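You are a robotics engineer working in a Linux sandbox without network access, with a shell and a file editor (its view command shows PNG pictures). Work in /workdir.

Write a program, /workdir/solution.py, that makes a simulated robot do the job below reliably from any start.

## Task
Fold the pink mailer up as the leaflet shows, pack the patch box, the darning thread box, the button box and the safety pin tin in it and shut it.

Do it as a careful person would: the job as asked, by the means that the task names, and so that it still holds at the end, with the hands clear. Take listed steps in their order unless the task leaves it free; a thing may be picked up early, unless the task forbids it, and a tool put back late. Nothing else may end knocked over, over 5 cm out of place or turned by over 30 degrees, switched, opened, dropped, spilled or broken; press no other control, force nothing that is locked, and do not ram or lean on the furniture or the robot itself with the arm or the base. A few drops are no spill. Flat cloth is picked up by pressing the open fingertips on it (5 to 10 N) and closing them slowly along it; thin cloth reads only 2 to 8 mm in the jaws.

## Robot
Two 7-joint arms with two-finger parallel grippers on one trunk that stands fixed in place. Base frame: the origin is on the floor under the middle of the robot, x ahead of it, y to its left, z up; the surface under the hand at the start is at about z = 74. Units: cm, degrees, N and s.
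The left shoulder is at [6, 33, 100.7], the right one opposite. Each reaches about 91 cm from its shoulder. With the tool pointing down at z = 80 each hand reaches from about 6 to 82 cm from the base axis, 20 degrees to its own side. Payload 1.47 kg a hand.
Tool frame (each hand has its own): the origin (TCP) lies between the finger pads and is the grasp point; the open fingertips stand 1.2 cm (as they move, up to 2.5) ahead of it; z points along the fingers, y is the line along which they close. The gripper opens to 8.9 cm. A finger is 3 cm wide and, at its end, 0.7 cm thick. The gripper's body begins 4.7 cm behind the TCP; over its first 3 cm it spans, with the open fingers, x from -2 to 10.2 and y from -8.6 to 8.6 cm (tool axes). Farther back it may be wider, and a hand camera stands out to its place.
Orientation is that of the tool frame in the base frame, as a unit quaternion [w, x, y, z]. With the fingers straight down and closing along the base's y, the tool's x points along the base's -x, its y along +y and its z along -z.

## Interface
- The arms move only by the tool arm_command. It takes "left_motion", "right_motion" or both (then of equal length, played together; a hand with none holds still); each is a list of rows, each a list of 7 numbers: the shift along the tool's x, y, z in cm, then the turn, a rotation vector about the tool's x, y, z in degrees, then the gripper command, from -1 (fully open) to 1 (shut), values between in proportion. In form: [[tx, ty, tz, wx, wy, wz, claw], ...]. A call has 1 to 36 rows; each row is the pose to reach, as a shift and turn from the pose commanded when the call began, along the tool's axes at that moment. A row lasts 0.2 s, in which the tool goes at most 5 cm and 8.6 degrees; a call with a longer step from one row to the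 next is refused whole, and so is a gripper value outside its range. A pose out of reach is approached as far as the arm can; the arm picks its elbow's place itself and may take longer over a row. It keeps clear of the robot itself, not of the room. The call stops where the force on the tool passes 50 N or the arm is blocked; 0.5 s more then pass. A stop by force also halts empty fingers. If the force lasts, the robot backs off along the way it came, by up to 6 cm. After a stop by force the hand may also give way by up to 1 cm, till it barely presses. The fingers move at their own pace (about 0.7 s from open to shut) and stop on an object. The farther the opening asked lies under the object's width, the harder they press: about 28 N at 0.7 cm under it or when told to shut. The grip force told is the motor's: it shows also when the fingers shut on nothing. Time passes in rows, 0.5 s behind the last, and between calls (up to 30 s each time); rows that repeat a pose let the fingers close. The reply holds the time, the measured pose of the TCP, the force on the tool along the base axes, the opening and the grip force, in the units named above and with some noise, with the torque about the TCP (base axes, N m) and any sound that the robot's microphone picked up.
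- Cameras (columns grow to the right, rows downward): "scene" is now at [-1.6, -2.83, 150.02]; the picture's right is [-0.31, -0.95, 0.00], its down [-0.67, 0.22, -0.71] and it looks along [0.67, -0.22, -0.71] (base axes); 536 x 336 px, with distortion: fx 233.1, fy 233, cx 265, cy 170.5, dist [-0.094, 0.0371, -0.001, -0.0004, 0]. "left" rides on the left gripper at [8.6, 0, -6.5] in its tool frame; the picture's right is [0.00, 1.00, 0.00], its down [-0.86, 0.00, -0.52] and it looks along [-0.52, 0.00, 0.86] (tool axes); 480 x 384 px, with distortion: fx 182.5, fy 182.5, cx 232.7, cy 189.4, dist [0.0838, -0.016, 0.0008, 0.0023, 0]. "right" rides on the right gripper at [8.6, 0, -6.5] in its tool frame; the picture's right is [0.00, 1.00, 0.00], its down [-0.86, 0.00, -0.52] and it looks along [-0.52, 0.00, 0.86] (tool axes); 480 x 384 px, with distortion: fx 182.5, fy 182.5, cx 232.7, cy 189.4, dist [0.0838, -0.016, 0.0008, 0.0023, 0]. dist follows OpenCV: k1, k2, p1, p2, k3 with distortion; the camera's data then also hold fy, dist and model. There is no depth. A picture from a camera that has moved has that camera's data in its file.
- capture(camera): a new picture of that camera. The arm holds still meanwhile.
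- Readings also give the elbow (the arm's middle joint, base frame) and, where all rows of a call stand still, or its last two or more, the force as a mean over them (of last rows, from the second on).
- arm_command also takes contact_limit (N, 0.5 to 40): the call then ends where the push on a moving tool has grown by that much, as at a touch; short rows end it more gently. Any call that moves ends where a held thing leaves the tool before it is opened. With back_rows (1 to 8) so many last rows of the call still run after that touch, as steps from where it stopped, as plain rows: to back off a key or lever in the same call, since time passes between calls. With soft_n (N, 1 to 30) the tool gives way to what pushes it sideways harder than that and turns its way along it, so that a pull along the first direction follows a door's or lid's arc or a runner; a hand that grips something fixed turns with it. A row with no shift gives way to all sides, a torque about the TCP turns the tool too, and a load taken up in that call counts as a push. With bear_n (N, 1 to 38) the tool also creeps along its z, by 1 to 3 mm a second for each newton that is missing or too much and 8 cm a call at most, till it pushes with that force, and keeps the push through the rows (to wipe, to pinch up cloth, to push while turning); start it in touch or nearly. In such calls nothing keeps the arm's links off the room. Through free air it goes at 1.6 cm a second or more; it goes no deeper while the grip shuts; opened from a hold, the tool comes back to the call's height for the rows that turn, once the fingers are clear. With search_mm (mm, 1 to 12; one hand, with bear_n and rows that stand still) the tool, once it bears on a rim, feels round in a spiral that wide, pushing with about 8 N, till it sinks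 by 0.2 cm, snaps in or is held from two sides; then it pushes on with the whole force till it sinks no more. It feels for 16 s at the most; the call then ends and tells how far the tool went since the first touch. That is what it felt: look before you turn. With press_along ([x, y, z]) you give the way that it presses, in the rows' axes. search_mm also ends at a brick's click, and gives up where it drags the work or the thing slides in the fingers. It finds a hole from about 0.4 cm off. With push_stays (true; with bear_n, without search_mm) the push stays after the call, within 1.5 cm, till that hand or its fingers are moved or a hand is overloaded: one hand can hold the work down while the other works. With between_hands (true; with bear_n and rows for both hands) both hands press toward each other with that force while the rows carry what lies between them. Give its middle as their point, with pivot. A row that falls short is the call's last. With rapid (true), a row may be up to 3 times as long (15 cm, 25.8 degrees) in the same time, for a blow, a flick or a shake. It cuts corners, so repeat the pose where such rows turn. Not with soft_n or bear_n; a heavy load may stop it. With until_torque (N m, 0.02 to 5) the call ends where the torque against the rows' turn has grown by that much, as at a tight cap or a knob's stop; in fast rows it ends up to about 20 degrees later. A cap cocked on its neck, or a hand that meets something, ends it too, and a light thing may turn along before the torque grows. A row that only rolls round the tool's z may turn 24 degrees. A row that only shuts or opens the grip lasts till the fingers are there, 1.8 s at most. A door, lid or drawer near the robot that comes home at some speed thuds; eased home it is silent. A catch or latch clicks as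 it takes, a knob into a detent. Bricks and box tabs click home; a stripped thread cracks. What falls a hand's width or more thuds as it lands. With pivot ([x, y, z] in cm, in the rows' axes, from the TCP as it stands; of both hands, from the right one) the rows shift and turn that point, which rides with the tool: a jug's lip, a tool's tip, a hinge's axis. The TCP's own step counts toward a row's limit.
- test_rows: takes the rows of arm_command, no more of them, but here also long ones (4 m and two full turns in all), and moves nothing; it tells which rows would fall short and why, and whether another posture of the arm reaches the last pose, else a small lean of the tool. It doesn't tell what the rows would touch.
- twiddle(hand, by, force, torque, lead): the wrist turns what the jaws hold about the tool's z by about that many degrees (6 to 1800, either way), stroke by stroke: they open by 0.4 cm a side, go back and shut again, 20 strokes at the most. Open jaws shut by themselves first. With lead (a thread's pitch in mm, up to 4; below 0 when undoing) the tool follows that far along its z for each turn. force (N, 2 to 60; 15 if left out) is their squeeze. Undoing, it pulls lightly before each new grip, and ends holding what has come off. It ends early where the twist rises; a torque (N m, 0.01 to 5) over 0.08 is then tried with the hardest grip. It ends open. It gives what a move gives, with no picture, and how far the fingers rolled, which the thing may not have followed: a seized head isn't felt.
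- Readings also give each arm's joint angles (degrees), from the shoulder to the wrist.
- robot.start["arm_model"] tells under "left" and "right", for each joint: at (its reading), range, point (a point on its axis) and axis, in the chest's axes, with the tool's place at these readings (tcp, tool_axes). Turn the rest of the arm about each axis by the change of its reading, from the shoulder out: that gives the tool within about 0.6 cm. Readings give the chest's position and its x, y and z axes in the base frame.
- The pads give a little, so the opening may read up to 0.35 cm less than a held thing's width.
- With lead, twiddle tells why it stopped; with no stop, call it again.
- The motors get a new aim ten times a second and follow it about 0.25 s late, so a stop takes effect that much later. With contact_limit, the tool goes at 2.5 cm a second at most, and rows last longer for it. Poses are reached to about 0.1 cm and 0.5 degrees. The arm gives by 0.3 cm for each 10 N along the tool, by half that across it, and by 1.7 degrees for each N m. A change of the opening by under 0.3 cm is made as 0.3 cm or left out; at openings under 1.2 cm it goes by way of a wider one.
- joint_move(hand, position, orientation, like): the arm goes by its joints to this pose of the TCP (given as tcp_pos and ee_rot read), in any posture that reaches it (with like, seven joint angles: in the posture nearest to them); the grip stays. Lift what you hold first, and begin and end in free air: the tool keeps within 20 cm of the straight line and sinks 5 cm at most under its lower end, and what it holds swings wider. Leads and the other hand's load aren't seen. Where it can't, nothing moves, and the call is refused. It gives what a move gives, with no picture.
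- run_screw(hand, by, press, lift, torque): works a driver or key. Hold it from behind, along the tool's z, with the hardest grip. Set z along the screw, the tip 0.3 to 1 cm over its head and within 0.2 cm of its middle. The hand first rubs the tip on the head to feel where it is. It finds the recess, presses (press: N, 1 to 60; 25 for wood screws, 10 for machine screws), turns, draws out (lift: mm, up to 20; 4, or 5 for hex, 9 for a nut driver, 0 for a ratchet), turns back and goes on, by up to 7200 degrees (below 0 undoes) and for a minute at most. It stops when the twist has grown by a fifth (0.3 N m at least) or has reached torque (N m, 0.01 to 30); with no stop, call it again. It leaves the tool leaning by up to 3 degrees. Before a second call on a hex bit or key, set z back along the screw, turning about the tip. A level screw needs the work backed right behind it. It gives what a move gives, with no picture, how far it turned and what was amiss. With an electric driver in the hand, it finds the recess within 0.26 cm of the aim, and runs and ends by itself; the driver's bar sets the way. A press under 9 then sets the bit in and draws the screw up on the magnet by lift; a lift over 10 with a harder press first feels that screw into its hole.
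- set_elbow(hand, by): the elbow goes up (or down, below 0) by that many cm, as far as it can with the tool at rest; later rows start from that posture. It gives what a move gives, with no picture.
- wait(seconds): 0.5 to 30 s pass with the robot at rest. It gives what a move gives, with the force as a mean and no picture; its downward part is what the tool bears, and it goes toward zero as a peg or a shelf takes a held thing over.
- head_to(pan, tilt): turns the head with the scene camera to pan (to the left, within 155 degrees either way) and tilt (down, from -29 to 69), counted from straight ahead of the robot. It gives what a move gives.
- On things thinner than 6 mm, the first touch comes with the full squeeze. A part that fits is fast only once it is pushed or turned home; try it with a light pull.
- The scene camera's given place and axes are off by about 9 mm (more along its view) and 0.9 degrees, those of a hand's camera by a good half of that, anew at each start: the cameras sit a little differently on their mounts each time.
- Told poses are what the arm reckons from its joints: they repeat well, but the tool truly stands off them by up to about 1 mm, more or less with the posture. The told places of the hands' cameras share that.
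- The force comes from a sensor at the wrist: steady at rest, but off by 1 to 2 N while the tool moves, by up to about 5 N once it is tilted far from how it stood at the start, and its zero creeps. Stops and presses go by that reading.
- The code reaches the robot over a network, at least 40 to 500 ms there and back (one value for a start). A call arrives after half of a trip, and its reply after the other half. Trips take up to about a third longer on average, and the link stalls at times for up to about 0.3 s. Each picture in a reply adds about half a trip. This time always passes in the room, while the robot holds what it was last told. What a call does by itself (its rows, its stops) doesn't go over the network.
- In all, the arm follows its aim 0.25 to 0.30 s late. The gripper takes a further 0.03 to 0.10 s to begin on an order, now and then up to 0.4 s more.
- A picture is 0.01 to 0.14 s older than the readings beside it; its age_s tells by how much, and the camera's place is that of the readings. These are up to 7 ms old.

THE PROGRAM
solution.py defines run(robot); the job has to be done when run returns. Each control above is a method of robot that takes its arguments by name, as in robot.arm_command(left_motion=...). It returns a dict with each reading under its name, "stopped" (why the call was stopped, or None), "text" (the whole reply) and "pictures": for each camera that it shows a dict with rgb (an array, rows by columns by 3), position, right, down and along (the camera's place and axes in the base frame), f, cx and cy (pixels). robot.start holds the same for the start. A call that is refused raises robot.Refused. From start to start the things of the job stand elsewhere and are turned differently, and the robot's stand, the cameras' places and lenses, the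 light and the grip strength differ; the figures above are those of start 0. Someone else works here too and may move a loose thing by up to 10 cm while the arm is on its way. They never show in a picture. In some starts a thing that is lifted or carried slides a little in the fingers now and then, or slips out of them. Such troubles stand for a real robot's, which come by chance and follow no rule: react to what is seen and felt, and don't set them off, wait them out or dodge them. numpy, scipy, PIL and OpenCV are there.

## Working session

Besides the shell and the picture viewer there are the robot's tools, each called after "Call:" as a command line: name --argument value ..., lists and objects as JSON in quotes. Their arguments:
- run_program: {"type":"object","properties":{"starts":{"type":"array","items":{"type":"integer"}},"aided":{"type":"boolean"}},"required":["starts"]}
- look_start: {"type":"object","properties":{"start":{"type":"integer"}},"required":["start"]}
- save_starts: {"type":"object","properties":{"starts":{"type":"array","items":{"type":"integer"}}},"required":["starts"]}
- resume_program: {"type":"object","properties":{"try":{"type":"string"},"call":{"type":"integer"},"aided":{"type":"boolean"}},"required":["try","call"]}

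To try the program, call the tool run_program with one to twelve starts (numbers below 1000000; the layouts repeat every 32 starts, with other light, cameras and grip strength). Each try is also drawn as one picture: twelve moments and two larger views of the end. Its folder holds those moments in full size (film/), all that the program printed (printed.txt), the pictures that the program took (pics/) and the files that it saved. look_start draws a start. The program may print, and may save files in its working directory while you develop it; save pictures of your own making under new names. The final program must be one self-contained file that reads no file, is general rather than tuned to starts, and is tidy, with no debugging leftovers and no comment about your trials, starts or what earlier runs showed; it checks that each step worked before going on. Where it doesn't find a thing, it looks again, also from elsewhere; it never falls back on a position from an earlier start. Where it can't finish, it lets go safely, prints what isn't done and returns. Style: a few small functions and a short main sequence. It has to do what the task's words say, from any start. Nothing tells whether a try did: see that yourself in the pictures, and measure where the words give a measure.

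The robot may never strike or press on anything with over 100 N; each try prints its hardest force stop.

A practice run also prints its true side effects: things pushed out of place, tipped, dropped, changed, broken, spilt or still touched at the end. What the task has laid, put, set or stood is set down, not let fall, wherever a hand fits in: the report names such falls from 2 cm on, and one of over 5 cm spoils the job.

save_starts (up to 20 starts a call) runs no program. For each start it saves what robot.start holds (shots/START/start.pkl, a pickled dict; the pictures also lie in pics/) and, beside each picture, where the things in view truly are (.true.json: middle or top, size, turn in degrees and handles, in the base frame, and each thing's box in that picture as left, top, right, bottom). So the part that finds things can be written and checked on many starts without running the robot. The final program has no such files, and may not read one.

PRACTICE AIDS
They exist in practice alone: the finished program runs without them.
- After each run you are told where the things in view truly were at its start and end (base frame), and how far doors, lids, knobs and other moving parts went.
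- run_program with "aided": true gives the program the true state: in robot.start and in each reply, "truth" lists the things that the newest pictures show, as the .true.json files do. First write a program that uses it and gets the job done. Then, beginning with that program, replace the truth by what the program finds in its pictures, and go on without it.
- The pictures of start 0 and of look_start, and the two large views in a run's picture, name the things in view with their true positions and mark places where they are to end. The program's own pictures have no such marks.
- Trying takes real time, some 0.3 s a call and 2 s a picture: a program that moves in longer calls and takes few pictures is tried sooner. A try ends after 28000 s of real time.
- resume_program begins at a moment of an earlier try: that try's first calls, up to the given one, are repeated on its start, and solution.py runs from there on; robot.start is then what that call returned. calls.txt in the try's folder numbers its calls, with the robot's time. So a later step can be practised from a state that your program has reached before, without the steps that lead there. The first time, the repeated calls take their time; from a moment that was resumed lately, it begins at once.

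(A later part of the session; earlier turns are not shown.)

Call:
run_program --starts '[12,28]' --aided true

```text
start 12: the program crashed; ended at 452 s after 248 calls; force stops 0; side effects: none; picture: runs/051_start12/film.png
truly, at the start (base frame, cm): pink mailer middle [70.4, -1.2, 74.1], turned 93.0 degrees; patch box middle [67.2, 38.4, 74.8], turned -88.0 degrees; pink mailer inside top [70.0, -1.3, 74.3], turned 93.0 degrees; darning thread box middle [52.9, -35.5, 74.8], turned -124.0 degrees; button box middle [54.8, 32.5, 74.8], turned -89.0 degrees; safety pin tin middle [67.4, -32.1, 74.8], turned -156.0 degrees; pink mailer right lid wing middle [52.0, 8.7, 74.1], turned to 0.0 degrees (shut 90.0, open 0.0); pink mailer left lid wing middle [53.3, -13.3, 74.1], turned to 0.0 degrees (shut 90.0, open 0.0); pink mailer tuck flap middle [44.1, -2.8, 74.1], turned to -0.0 degrees (shut 90.0, open 0.0); pink mailer right back ear middle [60.9, 9.5, 74.1], turned to 0.0 degrees (shut 90.0, open 0.0); pink mailer lid middle [52.5, -2.3, 74.1], turned to -0.0 degrees (shut 90.0, open 0.0); pink mailer left back ear middle [62.2, -13.0, 74.1], turned to 0.0 degrees (shut 90.0, open 0.0); pink mailer back wall middle [61.4, -1.8, 74.1], turned to -0.0 degrees (shut 90.0, open 0.0); pink mailer left inner wall middle [71.6, -22.7, 74.1], turned to 0.0 degrees (shut 90.0, open 0.0); pink mailer left wall top middle [71.4, -18.6, 74.1], turned to 0.0 degrees (shut 90.0, open 0.0); pink mailer right wall top middle [69.3, 16.1, 74.1], turned to 0.0 degrees (shut 90.0, open 0.0)
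truly, at the end (base frame, cm): pink mailer middle [58.5, 0.9, 74.2], turned 168.0 degrees; patch box middle [67.2, 38.4, 74.8], turned -88.0 degrees; pink mailer inside top [58.4, 0.5, 74.3], turned 168.0 degrees; darning thread box middle [53.8, -35.9, 74.8], turned -136.0 degrees; button box middle [54.8, 32.5, 74.8], turned -89.0 degrees; safety pin tin middle [67.4, -32.1, 74.8], turned -156.0 degrees; pink mailer tuck flap middle [53.0, -24.8, 74.2], turned to 0.0 degrees (shut 90.0, open 0.0); pink mailer right front ear middle [49.3, 11.9, 74.2], turned to 0.0 degrees (shut 90.0, open 0.0); pink mailer lid middle [54.8, -16.5, 74.2], turned to 0.0 degrees (shut 90.0, open 0.0); pink mailer right lid wing middle [44.0, -14.1, 74.2], turned to 0.0 degrees (shut 90.0, open 0.0); pink mailer front wall middle [60.3, 9.7, 74.2], turned to 0.0 degrees (shut 90.0, open 0.0); pink mailer right outer wall middle [45.6, 3.7, 74.2], turned to 0.0 degrees (shut 90.0, open 0.0); pink mailer right wall top middle [41.5, 4.5, 74.2], turned to -0.0 degrees (shut 90.0, open 0.0); pink mailer back wall middle [56.6, -7.9, 74.1], turned to -0.0 degrees (shut 90.0, open 0.0); pink mailer left lid wing middle [65.6, -18.7, 74.2], turned to 0.0 degrees (shut 90.0, open 0.0); pink mailer right inner wall middle [37.5, 5.4, 74.2], turned to 0.0 degrees (shut 90.0, open 0.0)
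truly, parts that move: pink mailer right lid wing turns from 90 (shut) to 0 (open) degrees: 0 at the start, 0 to 0 on the way, 0 at the end; pink mailer left lid wing turns from 90 (shut) to 0 (open) degrees: 0 at the start, 0 to 0 on the way, 0 at the end; pink mailer tuck flap turns from 90 (shut) to 0 (open) degrees: -0 at the start, -0 to -0 on the way, 0 at the end; pink mailer right back ear turns from 90 (shut) to 0 (open) degrees: 0 at the start, 0 to 0 on the way, 0 at the end; pink mailer lid turns from 90 (shut) to 0 (open) degrees: -0 at the start, -0 to -0 on the way, 0 at the end; pink mailer left back ear turns from 90 (shut) to 0 (open) degrees: 0 at the start, 0 to 0 on the way, 0 at the end; pink mailer back wall turns from 90 (shut) to 0 (open) degrees: -0 at the start, -0 to -0 on the way, -0 at the end; pink mailer left inner wall turns from 90 (shut) to 0 (open) degrees: 0 at the start, 0 to 0 on the way, 0 at the end
Traceback (most recent call last):
  File "solution.py", line 820, in run
    lay_square(c,blank,clear_space(views,blank)); log(c,'square')
    ~~~~~~~~~~^^^^^^^^^^^^^^^^^^^^^^^^^^^^^^^^^^
  File "solution.py", line 573, in lay_square
    raise Failed('the blank does not come to lie square')
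<run_path>.Failed: the blank does not come to lie square

start 28: the program ran to its end; ended at 186 s after 83 calls; force stops 0; side effects: none; picture: runs/051_start28/film.png
truly, at the start (base frame, cm): pink mailer middle [62.5, -1.0, 74.1], turned 32.0 degrees; patch box middle [58.1, 43.2, 74.8], turned -150.0 degrees; pink mailer inside top [62.3, -0.7, 74.3], turned 32.0 degrees; darning thread box middle [49.2, -34.9, 74.8], turned 13.0 degrees; button box middle [47.2, 44.2, 74.8], turned 115.0 degrees; safety pin tin middle [58.7, -28.6, 74.8], turned 71.0 degrees; pink mailer tuck flap middle [48.5, 21.3, 74.1], turned to -0.0 degrees (shut 90.0, open 0.0); pink mailer left inner wall middle [44.3, -12.5, 74.1], turned to 0.0 degrees (shut 90.0, open 0.0); pink mailer left lid wing middle [43.7, 8.1, 74.1], turned to 0.0 degrees (shut 90.0, open 0.0); pink mailer lid middle [53.0, 14.1, 74.1], turned to -0.0 degrees (shut 90.0, open 0.0); pink mailer left wall top middle [47.8, -10.3, 74.1], turned to 0.0 degrees (shut 90.0, open 0.0); pink mailer left outer wall middle [51.3, -8.0, 74.1], turned to -0.0 degrees (shut 90.0, open 0.0); pink mailer left front ear middle [57.7, -14.5, 74.1], turned to -0.0 degrees (shut 90.0, open 0.0); pink mailer left back ear middle [48.2, 0.5, 74.1], turned to 0.0 degrees (shut 90.0, open 0.0); pink mailer back wall middle [57.7, 6.6, 74.1], turned to -0.0 degrees (shut 90.0, open 0.0); pink mailer right lid wing middle [62.4, 19.9, 74.1], turned to 0.0 degrees (shut 90.0, open 0.0)
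truly, at the end (base frame, cm): pink mailer middle [45.5, 5.2, 74.2], turned -89.0 degrees; patch box middle [58.1, 43.2, 74.8], turned -150.0 degrees; pink mailer inside top [45.9, 5.2, 74.3], turned -89.0 degrees; darning thread box middle [49.2, -34.9, 74.8], turned 13.0 degrees; button box middle [47.2, 44.2, 74.8], turned 115.0 degrees; safety pin tin middle [58.7, -28.6, 74.8], turned 71.0 degrees; pink mailer left inner wall middle [45.2, 26.7, 74.2], turned to 0.0 degrees (shut 90.0, open 0.0); pink mailer right inner wall middle [45.7, -16.2, 74.2], turned to -0.0 degrees (shut 90.0, open 0.0); pink mailer left wall top middle [45.3, 22.6, 74.2], turned to 0.3 degrees (shut 90.0, open 0.0); pink mailer right wall top middle [45.7, -12.1, 74.2], turned to 0.0 degrees (shut 90.0, open 0.0); pink mailer left front ear middle [36.5, 16.4, 74.2], turned to 0.0 degrees (shut 90.0, open 0.0); pink mailer right outer wall middle [45.6, -8.0, 74.2], turned to 0.0 degrees (shut 90.0, open 0.0); pink mailer left outer wall middle [45.3, 18.4, 74.1], turned to -0.0 degrees (shut 90.0, open 0.0); pink mailer right back ear middle [54.4, -5.9, 74.2], turned to 0.0 degrees (shut 90.0, open 0.0); pink mailer right front ear middle [36.7, -6.1, 74.2], turned to 0.0 degrees (shut 90.0, open 0.0); pink mailer right lid wing middle [63.3, -5.6, 74.2], turned to 0.0 degrees (shut 90.0, open 0.0)
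truly, parts that move: pink mailer tuck flap turns from 90 (shut) to 0 (open) degrees: -0 at the start, -0 to -0 on the way, -0 at the end; pink mailer left inner wall turns from 90 (shut) to 0 (open) degrees: 0 at the start, 0 to 0 on the way, 0 at the end; pink mailer left lid wing turns from 90 (shut) to 0 (open) degrees: 0 at the start, 0 to 0 on the way, 0 at the end; pink mailer lid turns from 90 (shut) to 0 (open) degrees: -0 at the start, -0 to -0 on the way, 0 at the end; pink mailer left wall top turns from 90 (shut) to 0 (open) degrees: 0 at the start, 0 to 0.3 on the way, 0.3 at the end; pink mailer left outer wall turns from 90 (shut) to 0 (open) degrees: -0 at the start, -0.1 to -0 on the way, -0 at the end; pink mailer left front ear turns from 90 (shut) to 0 (open) degrees: -0 at the start, -0 to -0 on the way, 0 at the end; pink mailer left back ear turns from 90 (shut) to 0 (open) degrees: 0 at the start, 0 to 0 on the way, 0 at the end
```

```bash
cd /workdir; for r in runs/051*; do cut -c1-200 $r/log.txt | sed -n '3p;12,$p' | sed 's/R\[.*R\[//'; done
```

```text
mounts [-0.1  0.1  1.   0.4  0.8 -0.8] [ 0.3  0.1  0.7 -0.2 -0.4 -0.1] [0. 0. 0. 0. 0. 0.]
survey#22 L[-10.   25.1  18. ] F[ 0.1  0.  -0.7] R[-10. -25.  18.] F[-0.1 -0.3  0.2]  dM[  15.4    1.2 -177. ] tilt0
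space (np.float64(39.5), np.float64(87.5), np.float64(-31.0), np.float64(30.0)) goal [50.  -0.5  0. ]
push  #25 L[ 9.  25.7 -0. ] F[ 0.1  0.  -0.2]  dM[  11.5    1.5 -159. ] tilt0 
  plan [ -4.7 -23.    1.   -0.   11. ] [  66.8   -0.5 -157.1]
  see#28 pink [  66.5   -0.7 -158.2] err[-0.01  0.25  0.79] share 0.45
push  #31 L[ 0.7 17.1  0. ] F[ 0.2 -0.1 -0.4]  dM[   6.5   -0.4 -139. ] tilt0 tip-LoW0.0,tip-LiW0.0
  plan [ -5.3 -16.2   1.   -0.   11. ] [  61.4   -2.1 -137.3]
  see#34 pink [  61.6   -2.6 -138.8] err[0.08 0.22 0.24] share 0.47
push  #37 L[-13.3  15.3   0.1] F[ 0.2 -0.3 -0.3]  dM[   3.3   -2.6 -122. ] tilt0 
  plan [ -4.7 -23.    1.   -0.   11. ] [  58.5   -4.3 -119.5]
  see#40 pink [  58.3   -4.7 -121.1] err[0.02 0.26 0.93] share 0.35
push  #43 R[18.4 -7.   0.2] F[0.5 1.5 2.3]  dM[   3.5    3.3 -102. ] tilt0 tip-l0.0,tip-RG0.0
  plan [ 5.3 16.2 -1.   0.  11. ] [  58.7    0.5 -100.1]
  see#46 pink [  58.4    1.  -101.8] err[-0.12  0.06  0.24] share 0.43
  !47 left hand out of reach, approached as far as the arm can: row 8 (row 8: the arm is stretched; short by 0.5 cm and 1.0 degrees)
  !48 left hand out of reach, approached as far as the arm can: row 8 (row 8: the arm is stretched; short by 0.6 cm and 0.0 degrees)
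  !49 left hand out of reach, approached as far as the arm can: row 5 (row 5: the arm is stretched; short by 1.0 cm and 1.0 degrees)
push  #49 L[18.9 10.3  6.4] F[ 0.2 -0.2 -0.5]  dM[   3.5    3.3 -102. ] tilt0 
  plan [-9.5 13.7  0.  -1.  11. ] [ 50.9   1.1 -80.9]
  !50 left hand out of reach, approached as far as the arm can: row 2 (row 2: the arm is stretched; short by 2.8 cm and 0.0 degrees)
  !51 left hand out of reach, approached as far as the arm can: row 1 (row 1: the arm is stretched; short by 1.0 cm and 0.0 degrees)
  see#54 pink [  58.4    1.1 -101.7] err[-0.07  0.2   0.31] share 0.41
  !55 left hand out of reach, approached as far as the arm can: row 8 (row 8: the arm is stretched; short by 0.5 cm and 1.0 degrees)
  !56 left hand out of reach, approached as far as the arm can: row 9 (row 9: the arm is stretched; short by 0.5 cm and 0.0 degrees)
  !57 left hand out of reach, approached as far as the arm can: row 5 (row 5: the arm is stretched; short by 1.0 cm and 1.0 degrees)
push  #57 L[19.1 10.3  5.9] F[ 0.2 -0.2 -0.2]  dM[   3.5    3.3 -102. ] tilt0 
  plan [-9.5 13.7  0.  -1.  11. ] [ 50.9   1.3 -80.8]
  !58 left hand out of reach, approached as far as the arm can: row 2 (row 2: the arm is stretched; short by 3.1 cm and 0.0 degrees)
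  !59 left hand out of reach, approached as far as the arm can: row 1 (row 1: the arm is stretched; short by 1.1 cm and 0.0 degrees)
  see#62 pink [  58.4    1.1 -101.7] err[-0.06  0.22  0.34] share 0.41
  !63 left hand out of reach, approached as far as the arm can: row 8 (row 8: the arm is stretched; short by 0.5 cm and 1.0 degrees)
  !64 left hand out of reach, approached as far as the arm can: row 7 (row 7: the arm is stretched; short by 0.5 cm and 0.0 degrees)
  !65 left hand out of reach, approached as far as the arm can: row 5 (row 5: the arm is stretched; short by 1.0 cm and 1.0 degrees)
push  #65 L[19.  10.3  6.8] F[0.4 0.  0. ]  dM[   3.5    3.3 -102. ] tilt0 
  plan [-9.5 13.7  0.  -1.  11. ] [ 50.9   1.3 -80.8]
  !66 left hand out of reach, approached as far as the arm can: row 1 (row 1: the arm is stretched; short by 0.9 cm and 0.0 degrees)
  !67 left hand out of reach, approached as far as the arm can: row 1 (row 1: the arm is stretched; short by 1.3 cm and 0.0 degrees)
  see#70 pink [  58.5    1.1 -101.7] err[-0.04  0.2   0.26] share 0.41
  !71 left hand out of reach, approached as far as the arm can: row 8 (row 8: the arm is stretched; short by 0.4 cm and 1.0 degrees)
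  !72 left hand out of reach, approached as far as the arm can: row 8 (row 8: the arm is stretched; short by 0.5 cm and 0.0 degrees)
  !73 left hand out of reach, approached as far as the arm can: row 5 (row 5: the arm is stretched; short by 1.0 cm and 1.0 degrees)
push  #73 L[19.1 10.4  6.6] F[ 0.1 -0.1 -0.2]  dM[   3.5    3.3 -102. ] tilt0 
  plan [-9.5 13.7  0.  -1.  11. ] [ 50.9   1.3 -80.9]
  !74 left hand out of reach, approached as far as the arm can: row 2 (row 2: the arm is stretched; short by 2.7 cm and 0.0 degrees)
  !75 left hand out of reach, approached as far as the arm can: row 1 (row 1: the arm is stretched; short by 1.7 cm and 0.0 degrees)
  !76 left hand out of reach, approached as far as the arm can: row 1 (row 1: the arm is stretched; short by 0.8 cm and 0.0 degrees)
  see#78 pink [  58.4    1.1 -101.7] err[-0.06  0.16  0.34] share 0.41
  !79 left hand out of reach, approached as far as the arm can: row 8 (row 8: the arm is stretched; short by 0.4 cm and 1.0 degrees)
  !80 left hand out of reach, approached as far as the arm can: row 7 (row 7: the arm is stretched; short by 0.6 cm and 0.0 degrees)
  !81 left hand out of reach, approached as far as the arm can: row 6 (row 6: the arm is stretched; short by 1.0 cm and 1.0 degrees)
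push  #81 L[19.  10.2  5.7] F[ 0.  -0.1 -0.4]  dM[   3.5    3.3 -102. ] tilt0 
  plan [-9.5 13.7  0.  -1.  11. ] [ 50.9   1.2 -80.8]
  !82 left hand out of reach, approached as far as the arm can: row 1 (row 1: the arm is stretched; short by 1.1 cm and 0.0 degrees)
  !83 left hand out of reach, approached as far as the arm can: row 2 (row 2: the arm is stretched; short by 2.2 cm and 0.0 degrees)
  !84 left hand out of reach, approached as far as the arm can: row 1 (row 1: the arm is stretched; short by 1.1 cm and 0.0 degrees)
  see#86 pink [  58.4    1.1 -101.7] err[-0.06  0.21  0.32] share 0.41
  !87 left hand out of reach, approached as far as the arm can: row 8 (row 8: the arm is stretched; short by 0.5 cm and 1.0 degrees)
  !88 left hand out of reach, approached as far as the arm can: row 8 (row 8: the arm is stretched; short by 0.5 cm and 0.0 degrees)
  !89 left hand out of reach, approached as far as the arm can: row 4 (row 4: the arm is stretched; short by 0.9 cm and 1.0 degrees)
push  #89 L[18.9 10.4  7.4] F[-0.1 -0.1 -0.1]  dM[   3.5    3.3 -102. ] tilt0 
  plan [-9.5 13.7  0.  -1.  11. ] [ 50.9   1.3 -80.8]
  !90 left hand out of reach, approached as far as the arm can: row 2 (row 2: the arm is stretched; short by 2.3 cm and 0.0 degrees)
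  see#93 pink [  58.4    1.1 -101.6] err[-0.08  0.22  0.35] share 0.41
  !94 left hand out of reach, approached as far as the arm can: row 8 (row 8: the arm is stretched; short by 0.4 cm and 1.0 degrees)
  !95 left hand out of reach, approached as far as the arm can: row 7 (row 7: the arm is stretched; short by 0.6 cm and 0.0 degrees)
  !96 left hand out of reach, approached as far as the arm can: row 5 (row 5: the arm is stretched; short by 1.0 cm and 1.0 degrees)
push  #96 L[18.9 10.4  6.8] F[ 0.   0.1 -0.5]  dM[   3.5    3.3 -102. ] tilt0 
  plan [-9.5 13.7  0.  -1.  11. ] [ 50.9   1.3 -80.8]
  !97 left hand out of reach, approached as far as the arm can: row 1 (row 1: the arm is stretched; short by 0.9 cm and 0.0 degrees)
  !98 left hand out of reach, approached as far as the arm can: row 1 (row 1: the arm is stretched; short by 2.4 cm and 0.0 degrees)
  !99 left hand out of reach, approached as far as the arm can: row 1 (row 1: the arm is stretched; short by 1.3 cm and 0.0 degrees)
  see#101 pink [  58.4    1.  -101.8] err[-0.13  0.11  0.24] share 0.41
  !102 left hand out of reach, approached as far as the arm can: row 9 (row 9: the arm is stretched; short by 3.7 cm and 7.0 degrees)
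  !103 left hand out of reach, approached as far as the arm can: row 6 (row 6: the arm is stretched; short by 0.5 cm and 0.0 degrees)
  !104 left hand out of reach, approached as far as the arm can: row 6 (row 6: the arm is stretched; short by 1.0 cm and 1.0 degrees)
push  #104 L[19.  10.3  6.4] F[ 0.  -0.2  0. ]  dM[   3.5    3.3 -102. ] tilt0 
  plan [-9.5 13.7  0.  -1.  11. ] [ 50.8   1.2 -80.9]
  !105 left hand out of reach, approached as far as the arm can: row 1 (row 1: the arm is stretched; short by 1.0 cm and 0.0 degrees)
  !106 left hand out of reach, approached as far as the arm can: row 1 (row 1: the arm is stretched; short by 3.0 cm and 0.0 degrees)
  !107 left hand out of reach, approached as far as the arm can: row 1 (row 1: the arm is stretched; short by 1.9 cm and 0.0 degrees)
  see#109 pink [  58.4    1.1 -101.6] err[-0.07  0.18  0.37] share 0.41
  !110 left hand out of reach, approached as far as the arm can: row 8 (row 8: the arm is stretched; short by 0.4 cm and 1.0 degrees)
  !111 left hand out of reach, approached as far as the arm can: row 6 (row 6: the arm is stretched; short by 0.5 cm and 0.0 degrees)
  !112 left hand out of reach, approached as far as the arm can: row 6 (row 6: the arm is stretched; short by 1.0 cm and 1.0 degrees)
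push  #112 L[19.  10.4  6.5] F[-0.2  0.1 -0.1]  dM[   3.5    3.3 -102. ] tilt0 
  plan [-9.5 13.7  0.  -1.  11. ] [ 50.9   1.2 -80.7]
  !113 left hand out of reach, approached as far as the arm can: row 2 (row 2: the arm is stretched; short by 2.8 cm and 0.0 degrees)
  !114 left hand out of reach, approached as far as the arm can: row 1 (row 1: the arm is stretched; short by 1.0 cm and 0.0 degrees)
  see#117 pink [  58.4    1.1 -101.7] err[-0.13  0.19  0.31] share 0.41
  !118 left hand out of reach, approached as far as the arm can: row 8 (row 8: the arm is stretched; short by 0.3 cm and 1.0 degrees)
  !119 left hand out of reach, approached as far as the arm can: row 8 (row 8: the arm is stretched; short by 0.6 cm and 0.0 degrees)
  !120 left hand out of reach, approached as far as the arm can: row 4 (row 4: the arm is stretched; short by 0.9 cm and 1.0 degrees)
push  #120 L[19.  10.4  7.3] F[-0.6 -0.1 -0.2]  dM[   3.5    3.3 -102. ] tilt0 
  plan [-9.5 13.7  0.  -1.  11. ] [ 50.8   1.3 -80.8]
  !121 left hand out of reach, approached as far as the arm can: row 2 (row 2: the arm is stretched; short by 2.4 cm and 0.0 degrees)
  see#124 pink [  58.5    1.1 -101.7] err[-0.02  0.18  0.34] share 0.41
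  !125 left hand out of reach, approached as far as the arm can: row 8 (row 8: the arm is stretched; short by 0.4 cm and 1.0 degrees)
  !126 left hand out of reach, approached as far as the arm can: row 8 (row 8: the arm is stretched; short by 0.6 cm and 0.0 degrees)
  !127 left hand out of reach, approached as far as the arm can: row 5 (row 5: the arm is stretched; short by 1.0 cm and 1.0 degrees)
push  #127 L[19.  10.2  6.4] F[-0.1 -0.4 -0.4]  dM[   3.5    3.3 -102. ] tilt0 
  plan [-9.5 13.7  0.  -1.  11. ] [ 51.    1.2 -80.8]
  !128 left hand out of reach, approached as far as the arm can: row 1 (row 1: the arm is stretched; short by 1.0 cm and 0.0 degrees)
  !129 left hand out of reach, approached as far as the arm can: row 1 (row 1: the arm is stretched; short by 2.5 cm and 0.0 degrees)
  !130 left hand out of reach, approached as far as the arm can: row 1 (row 1: the arm is stretched; short by 0.9 cm and 0.0 degrees)
  see#132 pink [  58.4    1.1 -101.7] err[-0.05  0.16  0.32] share 0.41
  !133 left hand out of reach, approached as far as the arm can: row 8 (row 8: the arm is stretched; short by 0.4 cm and 1.0 degrees)
  !134 left hand out of reach, approached as far as the arm can: row 8 (row 8: the arm is stretched; short by 0.6 cm and 0.0 degrees)
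  !135 left hand out of reach, approached as far as the arm can: row 5 (row 5: the arm is stretched; short by 1.0 cm and 1.0 degrees)
push  #135 L[19.  10.2  6.4] F[-0.3 -0.1 -0.4]  dM[   3.5    3.3 -102. ] tilt0 
  plan [-9.5 13.7  0.  -1.  11. ] [ 50.9   1.2 -80.8]
  !136 left hand out of reach, approached as far as the arm can: row 1 (row 1: the arm is stretched; short by 1.0 cm and 0.0 degrees)
  !137 left hand out of reach, approached as far as the arm can: row 1 (row 1: the arm is stretched; short by 1.9 cm and 0.0 degrees)
  see#140 pink [  58.4    1.1 -101.7] err[-0.06  0.16  0.34] share 0.41
  !141 left hand out of reach, approached as far as the arm can: row 8 (row 8: the arm is stretched; short by 0.5 cm and 1.0 degrees)
  !142 left hand out of reach, approached as far as the arm can: row 9 (row 9: the arm is stretched; short by 0.6 cm and 0.0 degrees)
  !143 left hand out of reach, approached as far as the arm can: row 3 (row 3: the arm is stretched; short by 0.7 cm and 0.0 degrees)
push  #143 L[18.9 10.4  7.4] F[-0.4  0.  -0.1]  dM[   3.5    3.3 -102. ] tilt0 
  plan [-9.5 13.7  0.  -1.  11. ] [ 50.9   1.2 -80.8]
  !144 left hand out of reach, approached as far as the arm can: row 1 (row 1: the arm is stretched; short by 1.2 cm and 0.0 degrees)
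  !145 left hand out of reach, approached as far as the arm can: row 1 (row 1: the arm is stretched; short by 1.2 cm and 0.0 degrees)
  see#148 pink [  58.4    1.1 -101.7] err[-0.13  0.23  0.32] share 0.41
  !149 left hand out of reach, approached as far as the arm can: row 9 (row 9: the arm is stretched; short by 3.7 cm and 7.0 degrees)
  !150 left hand out of reach, approached as far as the arm can: row 6 (row 6: the arm is stretched; short by 0.5 cm and 0.0 degrees)
  !151 left hand out of reach, approached as far as the arm can: row 5 (row 5: the arm is stretched; short by 1.0 cm and 1.0 degrees)
push  #151 L[18.8 10.4  7.4] F[-0.2  0.  -0.3]  dM[   3.5    3.3 -102. ] tilt0 
  plan [-9.5 13.7  0.  -1.  11. ] [ 50.8   1.3 -80.8]
  !152 left hand out of reach, approached as far as the arm can: row 1 (row 1: the arm is stretched; short by 1.2 cm and 0.0 degrees)
  !153 left hand out of reach, approached as far as the arm can: row 1 (row 1: the arm is stretched; short by 2.2 cm and 0.0 degrees)
  see#156 pink [  58.5    1.1 -101.7] err[-0.04  0.2   0.3 ] share 0.41
  !157 left hand out of reach, approached as far as the arm can: row 8 (row 8: the arm is stretched; short by 0.4 cm and 1.0 degrees)
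  !158 left hand out of reach, approached as far as the arm can: row 6 (row 6: the arm is stretched; short by 0.6 cm and 0.0 degrees)
  !159 left hand out of reach, approached as far as the arm can: row 5 (row 5: the arm is stretched; short by 1.0 cm and 1.0 degrees)
push  #159 L[18.8 10.3  7.4] F[ 0.  -0.3 -0.4]  dM[   3.5    3.3 -102. ] tilt0 
  plan [-9.5 13.7  0.  -1.  11. ] [ 50.9   1.3 -80.8]
  !160 left hand out of reach, approached as far as the arm can: row 1 (row 1: the arm is stretched; short by 1.2 cm and 0.0 degrees)
  !161 left hand out of reach, approached as far as the arm can: row 1 (row 1: the arm is stretched; short by 2.1 cm and 0.0 degrees)
  see#164 pink [  58.5    1.1 -101.7] err[-0.03  0.21  0.32] share 0.41
  !165 left hand out of reach, approached as far as the arm can: row 8 (row 8: the arm is stretched; short by 0.4 cm and 1.0 degrees)
  !166 left hand out of reach, approached as far as the arm can: row 6 (row 6: the arm is stretched; short by 0.6 cm and 0.0 degrees)
  !167 left hand out of reach, approached as far as the arm can: row 4 (row 4: the arm is stretched; short by 1.0 cm and 1.0 degrees)
push  #167 L[18.8 10.4  8.4] F[-0.2 -0.2 -0.1]  dM[   3.5    3.3 -102. ] tilt0 
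  plan [-9.5 13.7  0.  -1.  11. ] [ 50.9   1.3 -80.8]
  !168 left hand out of reach, approached as far as the arm can: row 1 (row 1: the arm is stretched; short by 1.3 cm and 0.0 degrees)
  see#171 pink [  58.4    1.1 -101.7] err[-0.11  0.22  0.32] share 0.41
  !172 left hand out of reach, approached as far as the arm can: row 8 (row 8: the arm is stretched; short by 0.5 cm and 1.0 degrees)
  !173 left hand out of reach, approached as far as the arm can: row 10 (row 10: the arm is stretched; short by 0.6 cm and 0.0 degrees)
  !174 left hand out of reach, approached as far as the arm can: row 4 (row 4: the arm is stretched; short by 1.0 cm and 1.0 degrees)
push  #174 L[18.9 10.4  6.6] F[-0.4 -0.1  0.1]  dM[   3.5    3.3 -102. ] tilt0 
  plan [-9.5 13.7  0.  -1.  11. ] [ 50.9   1.3 -80.8]
  !175 left hand out of reach, approached as far as the arm can: row 1 (row 1: the arm is stretched; short by 1.0 cm and 0.0 degrees)
  !176 left hand out of reach, approached as far as the arm can: row 1 (row 1: the arm is stretched; short by 1.9 cm and 0.0 degrees)
  see#179 pink [  58.5    1.1 -101.7] err[-0.02  0.18  0.29] share 0.41
  !180 left hand out of reach, approached as far as the arm can: row 8 (row 8: the arm is stretched; short by 0.5 cm and 1.0 degrees)
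  !181 left hand out of reach, approached as far as the arm can: row 6 (row 6: the arm is stretched; short by 0.5 cm and 0.0 degrees)
  !182 left hand out of reach, approached as far as the arm can: row 4 (row 4: the arm is stretched; short by 1.0 cm and 1.0 degrees)
push  #182 L[18.7 10.4  8.4] F[-0.5 -0.5 -0.1]  dM[   3.5    3.3 -102. ] tilt0 
  plan [-9.5 13.7  0.  -1.  11. ] [ 51.    1.2 -80.8]
  !183 left hand out of reach, approached as far as the arm can: row 1 (row 1: the arm is stretched; short by 2.4 cm and 0.0 degrees)
  !184 left hand out of reach, approached as far as the arm can: row 1 (row 1: the arm is stretched; short by 1.6 cm and 0.0 degrees)
  see#187 pink [  58.4    1.1 -101.7] err[-0.05  0.19  0.29] share 0.41
  !188 left hand out of reach, approached as far as the arm can: row 8 (row 8: the arm is stretched; short by 0.5 cm and 1.0 degrees)
  !189 left hand out of reach, approached as far as the arm can: row 7 (row 7: the arm is stretched; short by 0.5 cm and 0.0 degrees)
  !190 left hand out of reach, approached as far as the arm can: row 5 (row 5: the arm is stretched; short by 1.0 cm and 1.0 degrees)
push  #190 L[19.  10.4  6.8] F[-0.6 -0.1 -0.4]  dM[   3.5    3.3 -102. ] tilt0 
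  plan [-9.5 13.7  0.  -1.  11. ] [ 50.9   1.3 -80.8]
  !191 left hand out of reach, approached as far as the arm can: row 2 (row 2: the arm is stretched; short by 2.6 cm and 0.0 degrees)
  !192 left hand out of reach, approached as far as the arm can: row 1 (row 1: the arm is stretched; short by 1.6 cm and 0.0 degrees)
  see#195 pink [  58.4    1.2 -101.6] err[-0.1   0.25  0.37] share 0.41
  !196 left hand out of reach, approached as far as the arm can: row 8 (row 8: the arm is stretched; short by 0.3 cm and 1.0 degrees)
  !197 left hand out of reach, approached as far as the arm can: row 6 (row 6: the arm is stretched; short by 0.5 cm and 0.0 degrees)
  !198 left hand out of reach, approached as far as the arm can: row 5 (row 5: the arm is stretched; short by 1.0 cm and 1.0 degrees)
push  #198 L[18.9 10.5  7.3] F[-0.2  0.   0.1]  dM[   3.5    3.3 -102. ] tilt0 
  plan [-9.5 13.7  0.  -1.  11. ] [ 50.9   1.3 -80.7]
  !199 left hand out of reach, approached as far as the arm can: row 2 (row 2: the arm is stretched; short by 2.4 cm and 0.0 degrees)
  see#202 pink [  58.5    1.1 -101.7] err[-0.02  0.2   0.33] share 0.41
  !203 left hand out of reach, approached as far as the arm can: row 8 (row 8: the arm is stretched; short by 0.5 cm and 1.0 degrees)
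  !204 left hand out of reach, approached as far as the arm can: row 7 (row 7: the arm is stretched; short by 0.6 cm and 0.0 degrees)
  !205 left hand out of reach, approached as far as the arm can: row 5 (row 5: the arm is stretched; short by 1.0 cm and 1.0 degrees)
push  #205 L[18.9 10.3  6.8] F[ 0.  -0.5 -0.3]  dM[   3.5    3.3 -102. ] tilt0 
  plan [-9.5 13.7  0.  -1.  11. ] [ 51.    1.3 -80.8]
  !206 left hand out of reach, approached as far as the arm can: row 1 (row 1: the arm is stretched; short by 0.9 cm and 0.0 degrees)
  !207 left hand out of reach, approached as far as the arm can: row 1 (row 1: the arm is stretched; short by 2.4 cm and 0.0 degrees)
  see#210 pink [  58.5    1.1 -101.7] err[-0.03  0.2   0.3 ] share 0.41
  !211 left hand out of reach, approached as far as the arm can: row 8 (row 8: the arm is stretched; short by 0.4 cm and 1.0 degrees)
  !212 left hand out of reach, approached as far as the arm can: row 7 (row 7: the arm is stretched; short by 0.6 cm and 0.0 degrees)
  !213 left hand out of reach, approached as far as the arm can: row 4 (row 4: the arm is stretched; short by 1.0 cm and 1.0 degrees)
push  #213 L[18.9 10.4  7.7] F[-0.6 -0.4 -0.4]  dM[   3.5    3.3 -102. ] tilt0 
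  plan [-9.5 13.7  0.  -1.  11. ] [ 50.9   1.3 -80.8]
  !214 left hand out of reach, approached as far as the arm can: row 2 (row 2: the arm is stretched; short by 2.2 cm and 0.0 degrees)
  !216 left hand out of reach, approached as far as the arm can: row 1 (row 1: joint 4 at its end (1 is at the shoulder); short by 0.8 cm and 1.0 degrees)
  see#217 pink [  58.5    0.9 -101.7] err[ 0.   -0.    0.27] share 0.45
  !218 left hand out of reach, approached as far as the arm can: row 1 (row 1: the arm is stretched; short by 1.0 cm and 2.0 degrees)
  !219 left hand out of reach, approached as far as the arm can: row 6 (row 6: the arm is stretched; short by 0.5 cm and 0.0 degrees)
  !220 left hand out of reach, approached as far as the arm can: row 4 (row 4: the arm is stretched; short by 1.0 cm and 0.0 degrees)
push  #220 L[18.9 10.2  7.6] F[-0.5  0.  -0.6]  dM[   3.5    3.3 -102. ] tilt0 
  plan [-9.5 13.7  0.  -1.  11. ] [ 51.    1.1 -80.8]
  !221 left hand out of reach, approached as far as the arm can: row 2 (row 2: the arm is stretched; short by 2.3 cm and 0.0 degrees)
  see#224 pink [  58.4    1.1 -101.7] err[-0.11  0.21  0.35] share 0.41
  !225 left hand out of reach, approached as far as the arm can: row 8 (row 8: the arm is stretched; short by 0.4 cm and 1.0 degrees)
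  !226 left hand out of reach, approached as far as the arm can: row 6 (row 6: the arm is stretched; short by 0.6 cm and 0.0 degrees)
  !227 left hand out of reach, approached as far as the arm can: row 6 (row 6: the arm is stretched; short by 1.0 cm and 1.0 degrees)
push  #227 L[18.9 10.4  6.4] F[-0.3 -0.4 -0.1]  dM[   3.5    3.3 -102. ] tilt0 
  plan [-9.5 13.7  0.  -1.  11. ] [ 50.9   1.3 -80.8]
  !228 left hand out of reach, approached as far as the arm can: row 1 (row 1: the arm is stretched; short by 1.0 cm and 0.0 degrees)
  !229 left hand out of reach, approached as far as the arm can: row 1 (row 1: the arm is stretched; short by 2.4 cm and 0.0 degrees)
  !230 left hand out of reach, approached as far as the arm can: row 1 (row 1: the arm is stretched; short by 1.8 cm and 0.0 degrees)
  see#232 pink [  58.3    1.1 -101.7] err[-0.16  0.22  0.33] share 0.41
  !233 left hand out of reach, approached as far as the arm can: row 9 (row 9: the arm is stretched; short by 3.7 cm and 7.0 degrees)
  !234 left hand out of reach, approached as far as the arm can: row 6 (row 6: the arm is stretched; short by 0.5 cm and 0.0 degrees)
  !235 left hand out of reach, approached as far as the arm can: row 6 (row 6: the arm is stretched; short by 1.0 cm and 1.0 degrees)
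push  #235 L[19.  10.4  5.9] F[-0.4  0.1 -0.3]  dM[   3.5    3.3 -102. ] tilt0 
  plan [-9.5 13.7  0.  -1.  11. ] [ 50.8   1.3 -80.8]
  !236 left hand out of reach, approached as far as the arm can: row 2 (row 2: the arm is stretched; short by 3.1 cm and 0.0 degrees)
  !237 left hand out of reach, approached as far as the arm can: row 1 (row 1: the arm is stretched; short by 2.1 cm and 0.0 degrees)
  see#240 pink [  58.4    1.1 -101.7] err[-0.09  0.22  0.34] share 0.41
  !241 left hand out of reach, approached as far as the arm can: row 8 (row 8: the arm is stretched; short by 0.3 cm and 1.0 degrees)
  !242 left hand out of reach, approached as far as the arm can: row 8 (row 8: the arm is stretched; short by 0.5 cm and 0.0 degrees)
  !243 left hand out of reach, approached as far as the arm can: row 6 (row 6: the arm is stretched; short by 1.0 cm and 1.0 degrees)
push  #243 L[19.2 10.3  5.6] F[-0.4  0.  -0.4]  dM[   3.5    3.3 -102. ] tilt0 
  plan [-9.5 13.7  0.  -1.  11. ] [ 50.9   1.3 -80.8]
  !244 left hand out of reach, approached as far as the arm can: row 2 (row 2: the arm is stretched; short by 3.2 cm and 0.0 degrees)
  !245 left hand out of reach, approached as far as the arm can: row 1 (row 1: the arm is stretched; short by 2.2 cm and 0.0 degrees)
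  see#248 pink [  58.4    1.1 -101.7] err[-0.07  0.22  0.33] share 0.41
mounts [ 0.6  0.8  0.9 -0.7  0.2 -0.7] [ 0.1  0.4  0.9 -0.4  0.2 -0.2] [0. 0. 0. 0. 0. 0.]
survey#21 L[-10.   25.   18.1] F[-0.1 -1.6  0. ] R[-10. -25.  18.] F[ 2.1 -0.7 -1.9]  dM[  7.5  -5.1 122. ] tilt0
space (np.float64(34.5), np.float64(83.5), np.float64(-26.0), np.float64(40.0)) goal [46.  5.  0.]
push  #24 L[7.6 8.9 0. ] F[ 0.  -0.2 -0.1]  dM[  2.8  -9.  132. ] tilt0 tip-bW0.0,tip-LbE0.0
  plan [  9.5 -13.7   0.    1.    8. ] [ 57.4  -4.7 132.1]
  see#27 pink [ 57.8  -4.8 132.3] err[-0.04  0.12  0.34] share 0.34
push  #30 R[-13.7 -18.1   0. ] F[ 0.1 -0.3 -0.1]  dM[ -1.   -5.2 113. ] tilt0 
  plan [-5.3 16.2  1.   0.  11. ] [ 53.8  -1.2 111.4]
  see#33 pink [ 54.   -0.9 112.6] err[-0.01  0.17 -0.44] share 0.41
push  #36 R[-19.5  -8.1   0. ] F[ 0.2 -0.5  0.1]  dM[-3.1 -0.1 93. ] tilt0 
  plan [-5.3 16.2  1.   0.  11. ] [51.5  3.7 91.6]
  see#39 pink [51.9  4.1 93. ] err[-0.04  0.1  -0.03] share 0.42
  !42 left hand out of reach, approached as far as the arm can: row 5 (row 5: the arm is stretched; short by 0.6 cm and 1.0 degrees)
push  #42 L[19.6  5.1  0.1] F[ 0.  -0.2 -0.1]  dM[-3.5 -0.8 89. ] tilt0 tip-l0.0
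  plan [  4.7 -23.   -1.   -0.   11. ] [50.2  1.  73.7]
  !43 left hand out of reach, approached as far as the arm can: row 2 (row 2: the arm is stretched; short by 3.0 cm and 0.0 degrees)
  !44 left hand out of reach, approached as far as the arm can: row 1 (row 1: the arm is stretched; short by 1.2 cm and 0.0 degrees)
  !45 left hand out of reach, approached as far as the arm can: row 2 (row 2: the arm is stretched; short by 2.3 cm and 0.0 degrees)
  see#47 pink [51.5  3.5 89.4] err[0.   0.19 0.41] share 0.44
push  #50 R[  0.3 -13.7   0.1] F[ 0.1 -0.5  0.3]  dM[-10.8   1.3  70. ] tilt0 tip-RoW0.0
  plan [ -9.5 -13.7   0.    1.   11. ] [44.1  4.9 68.5]
  see#53 pink [44.1  5.6 70. ] err[-0.08  0.15 -0.03] share 0.41
push  #56 L[ 0.2 27.   0. ] F[ 0.  -0.7  0.3]  dM[-8.8  0.1 52. ] tilt0 tip-LiW0.3
  plan [26.3  7.8  0.  -1.  11. ] [45.9  4.5 50.5]
  see#59 pink [46.2  4.4 51.9] err[-0.01  0.15 -0.11] share 0.30
push  #62 L[ 9.6 21.1  0.1] F[ 0.1 -0.5  0.2]  dM[-7.5 -1.7 33. ] tilt0 
  plan [26.3  7.8  0.  -1.  11. ] [47.6  2.8 32.4]
  see#65 pink [47.5  2.6 33.6] err[0.01 0.18 0.59] share 0.35
push  #68 R[-13.9 -14.4   0. ] F[-0.2 -0.5  0.4]  dM[-9.7  3.5 19. ] tilt0 
  plan [ -9.5 -13.7   0.    1.    8. ] [45.1  7.5 18.4]
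  !70 stopped in row 7 (right hand): the arm was blocked (forearm on something outside)
  see#71 pink [45.4  7.7 18.9] err[ 0.14  0.11 -0.09] share 0.36
push  #74 L[17.1 11.   0.1] F[-0.2 -0.3  0. ]  dM[-9.5  1.1  1. ] tilt0 tip-LG0.0
  plan [26.3  7.8  0.  -1.  11. ] [45.8  5.7 -0.5]
  see#77 pink [45.5  5.4  0.7] err[-0.03  0.19 -0.26] share 0.40
square#77 L[ 3.8 18.6 24. ] F[-0.2 -1.   0.1] R[  1.5 -20.1  21.4] F[ 0.7 -1.  -0.6]  dM[ 0.  -0.2  0.3] tilt0
[  3.  -31.  -18.8 152.1  21.7  65.8 -82.2] [ -4.7  35.3 128.4]
  see#80 pink [45.3  5.4  0.4] err[-0.24  0.2  -0.59] share 0.39
  !81 stopped in row 2 (right hand): the arm was blocked (forearm on something outside)
[ 13.   -8.1   3.9 126.1  17.6  58.6 -74.3] [  6.9 -32.4 130.4]
  see#83 pink [45.5  5.4  0.6] err[ 0.01  0.2  -0.38] share 0.40
```

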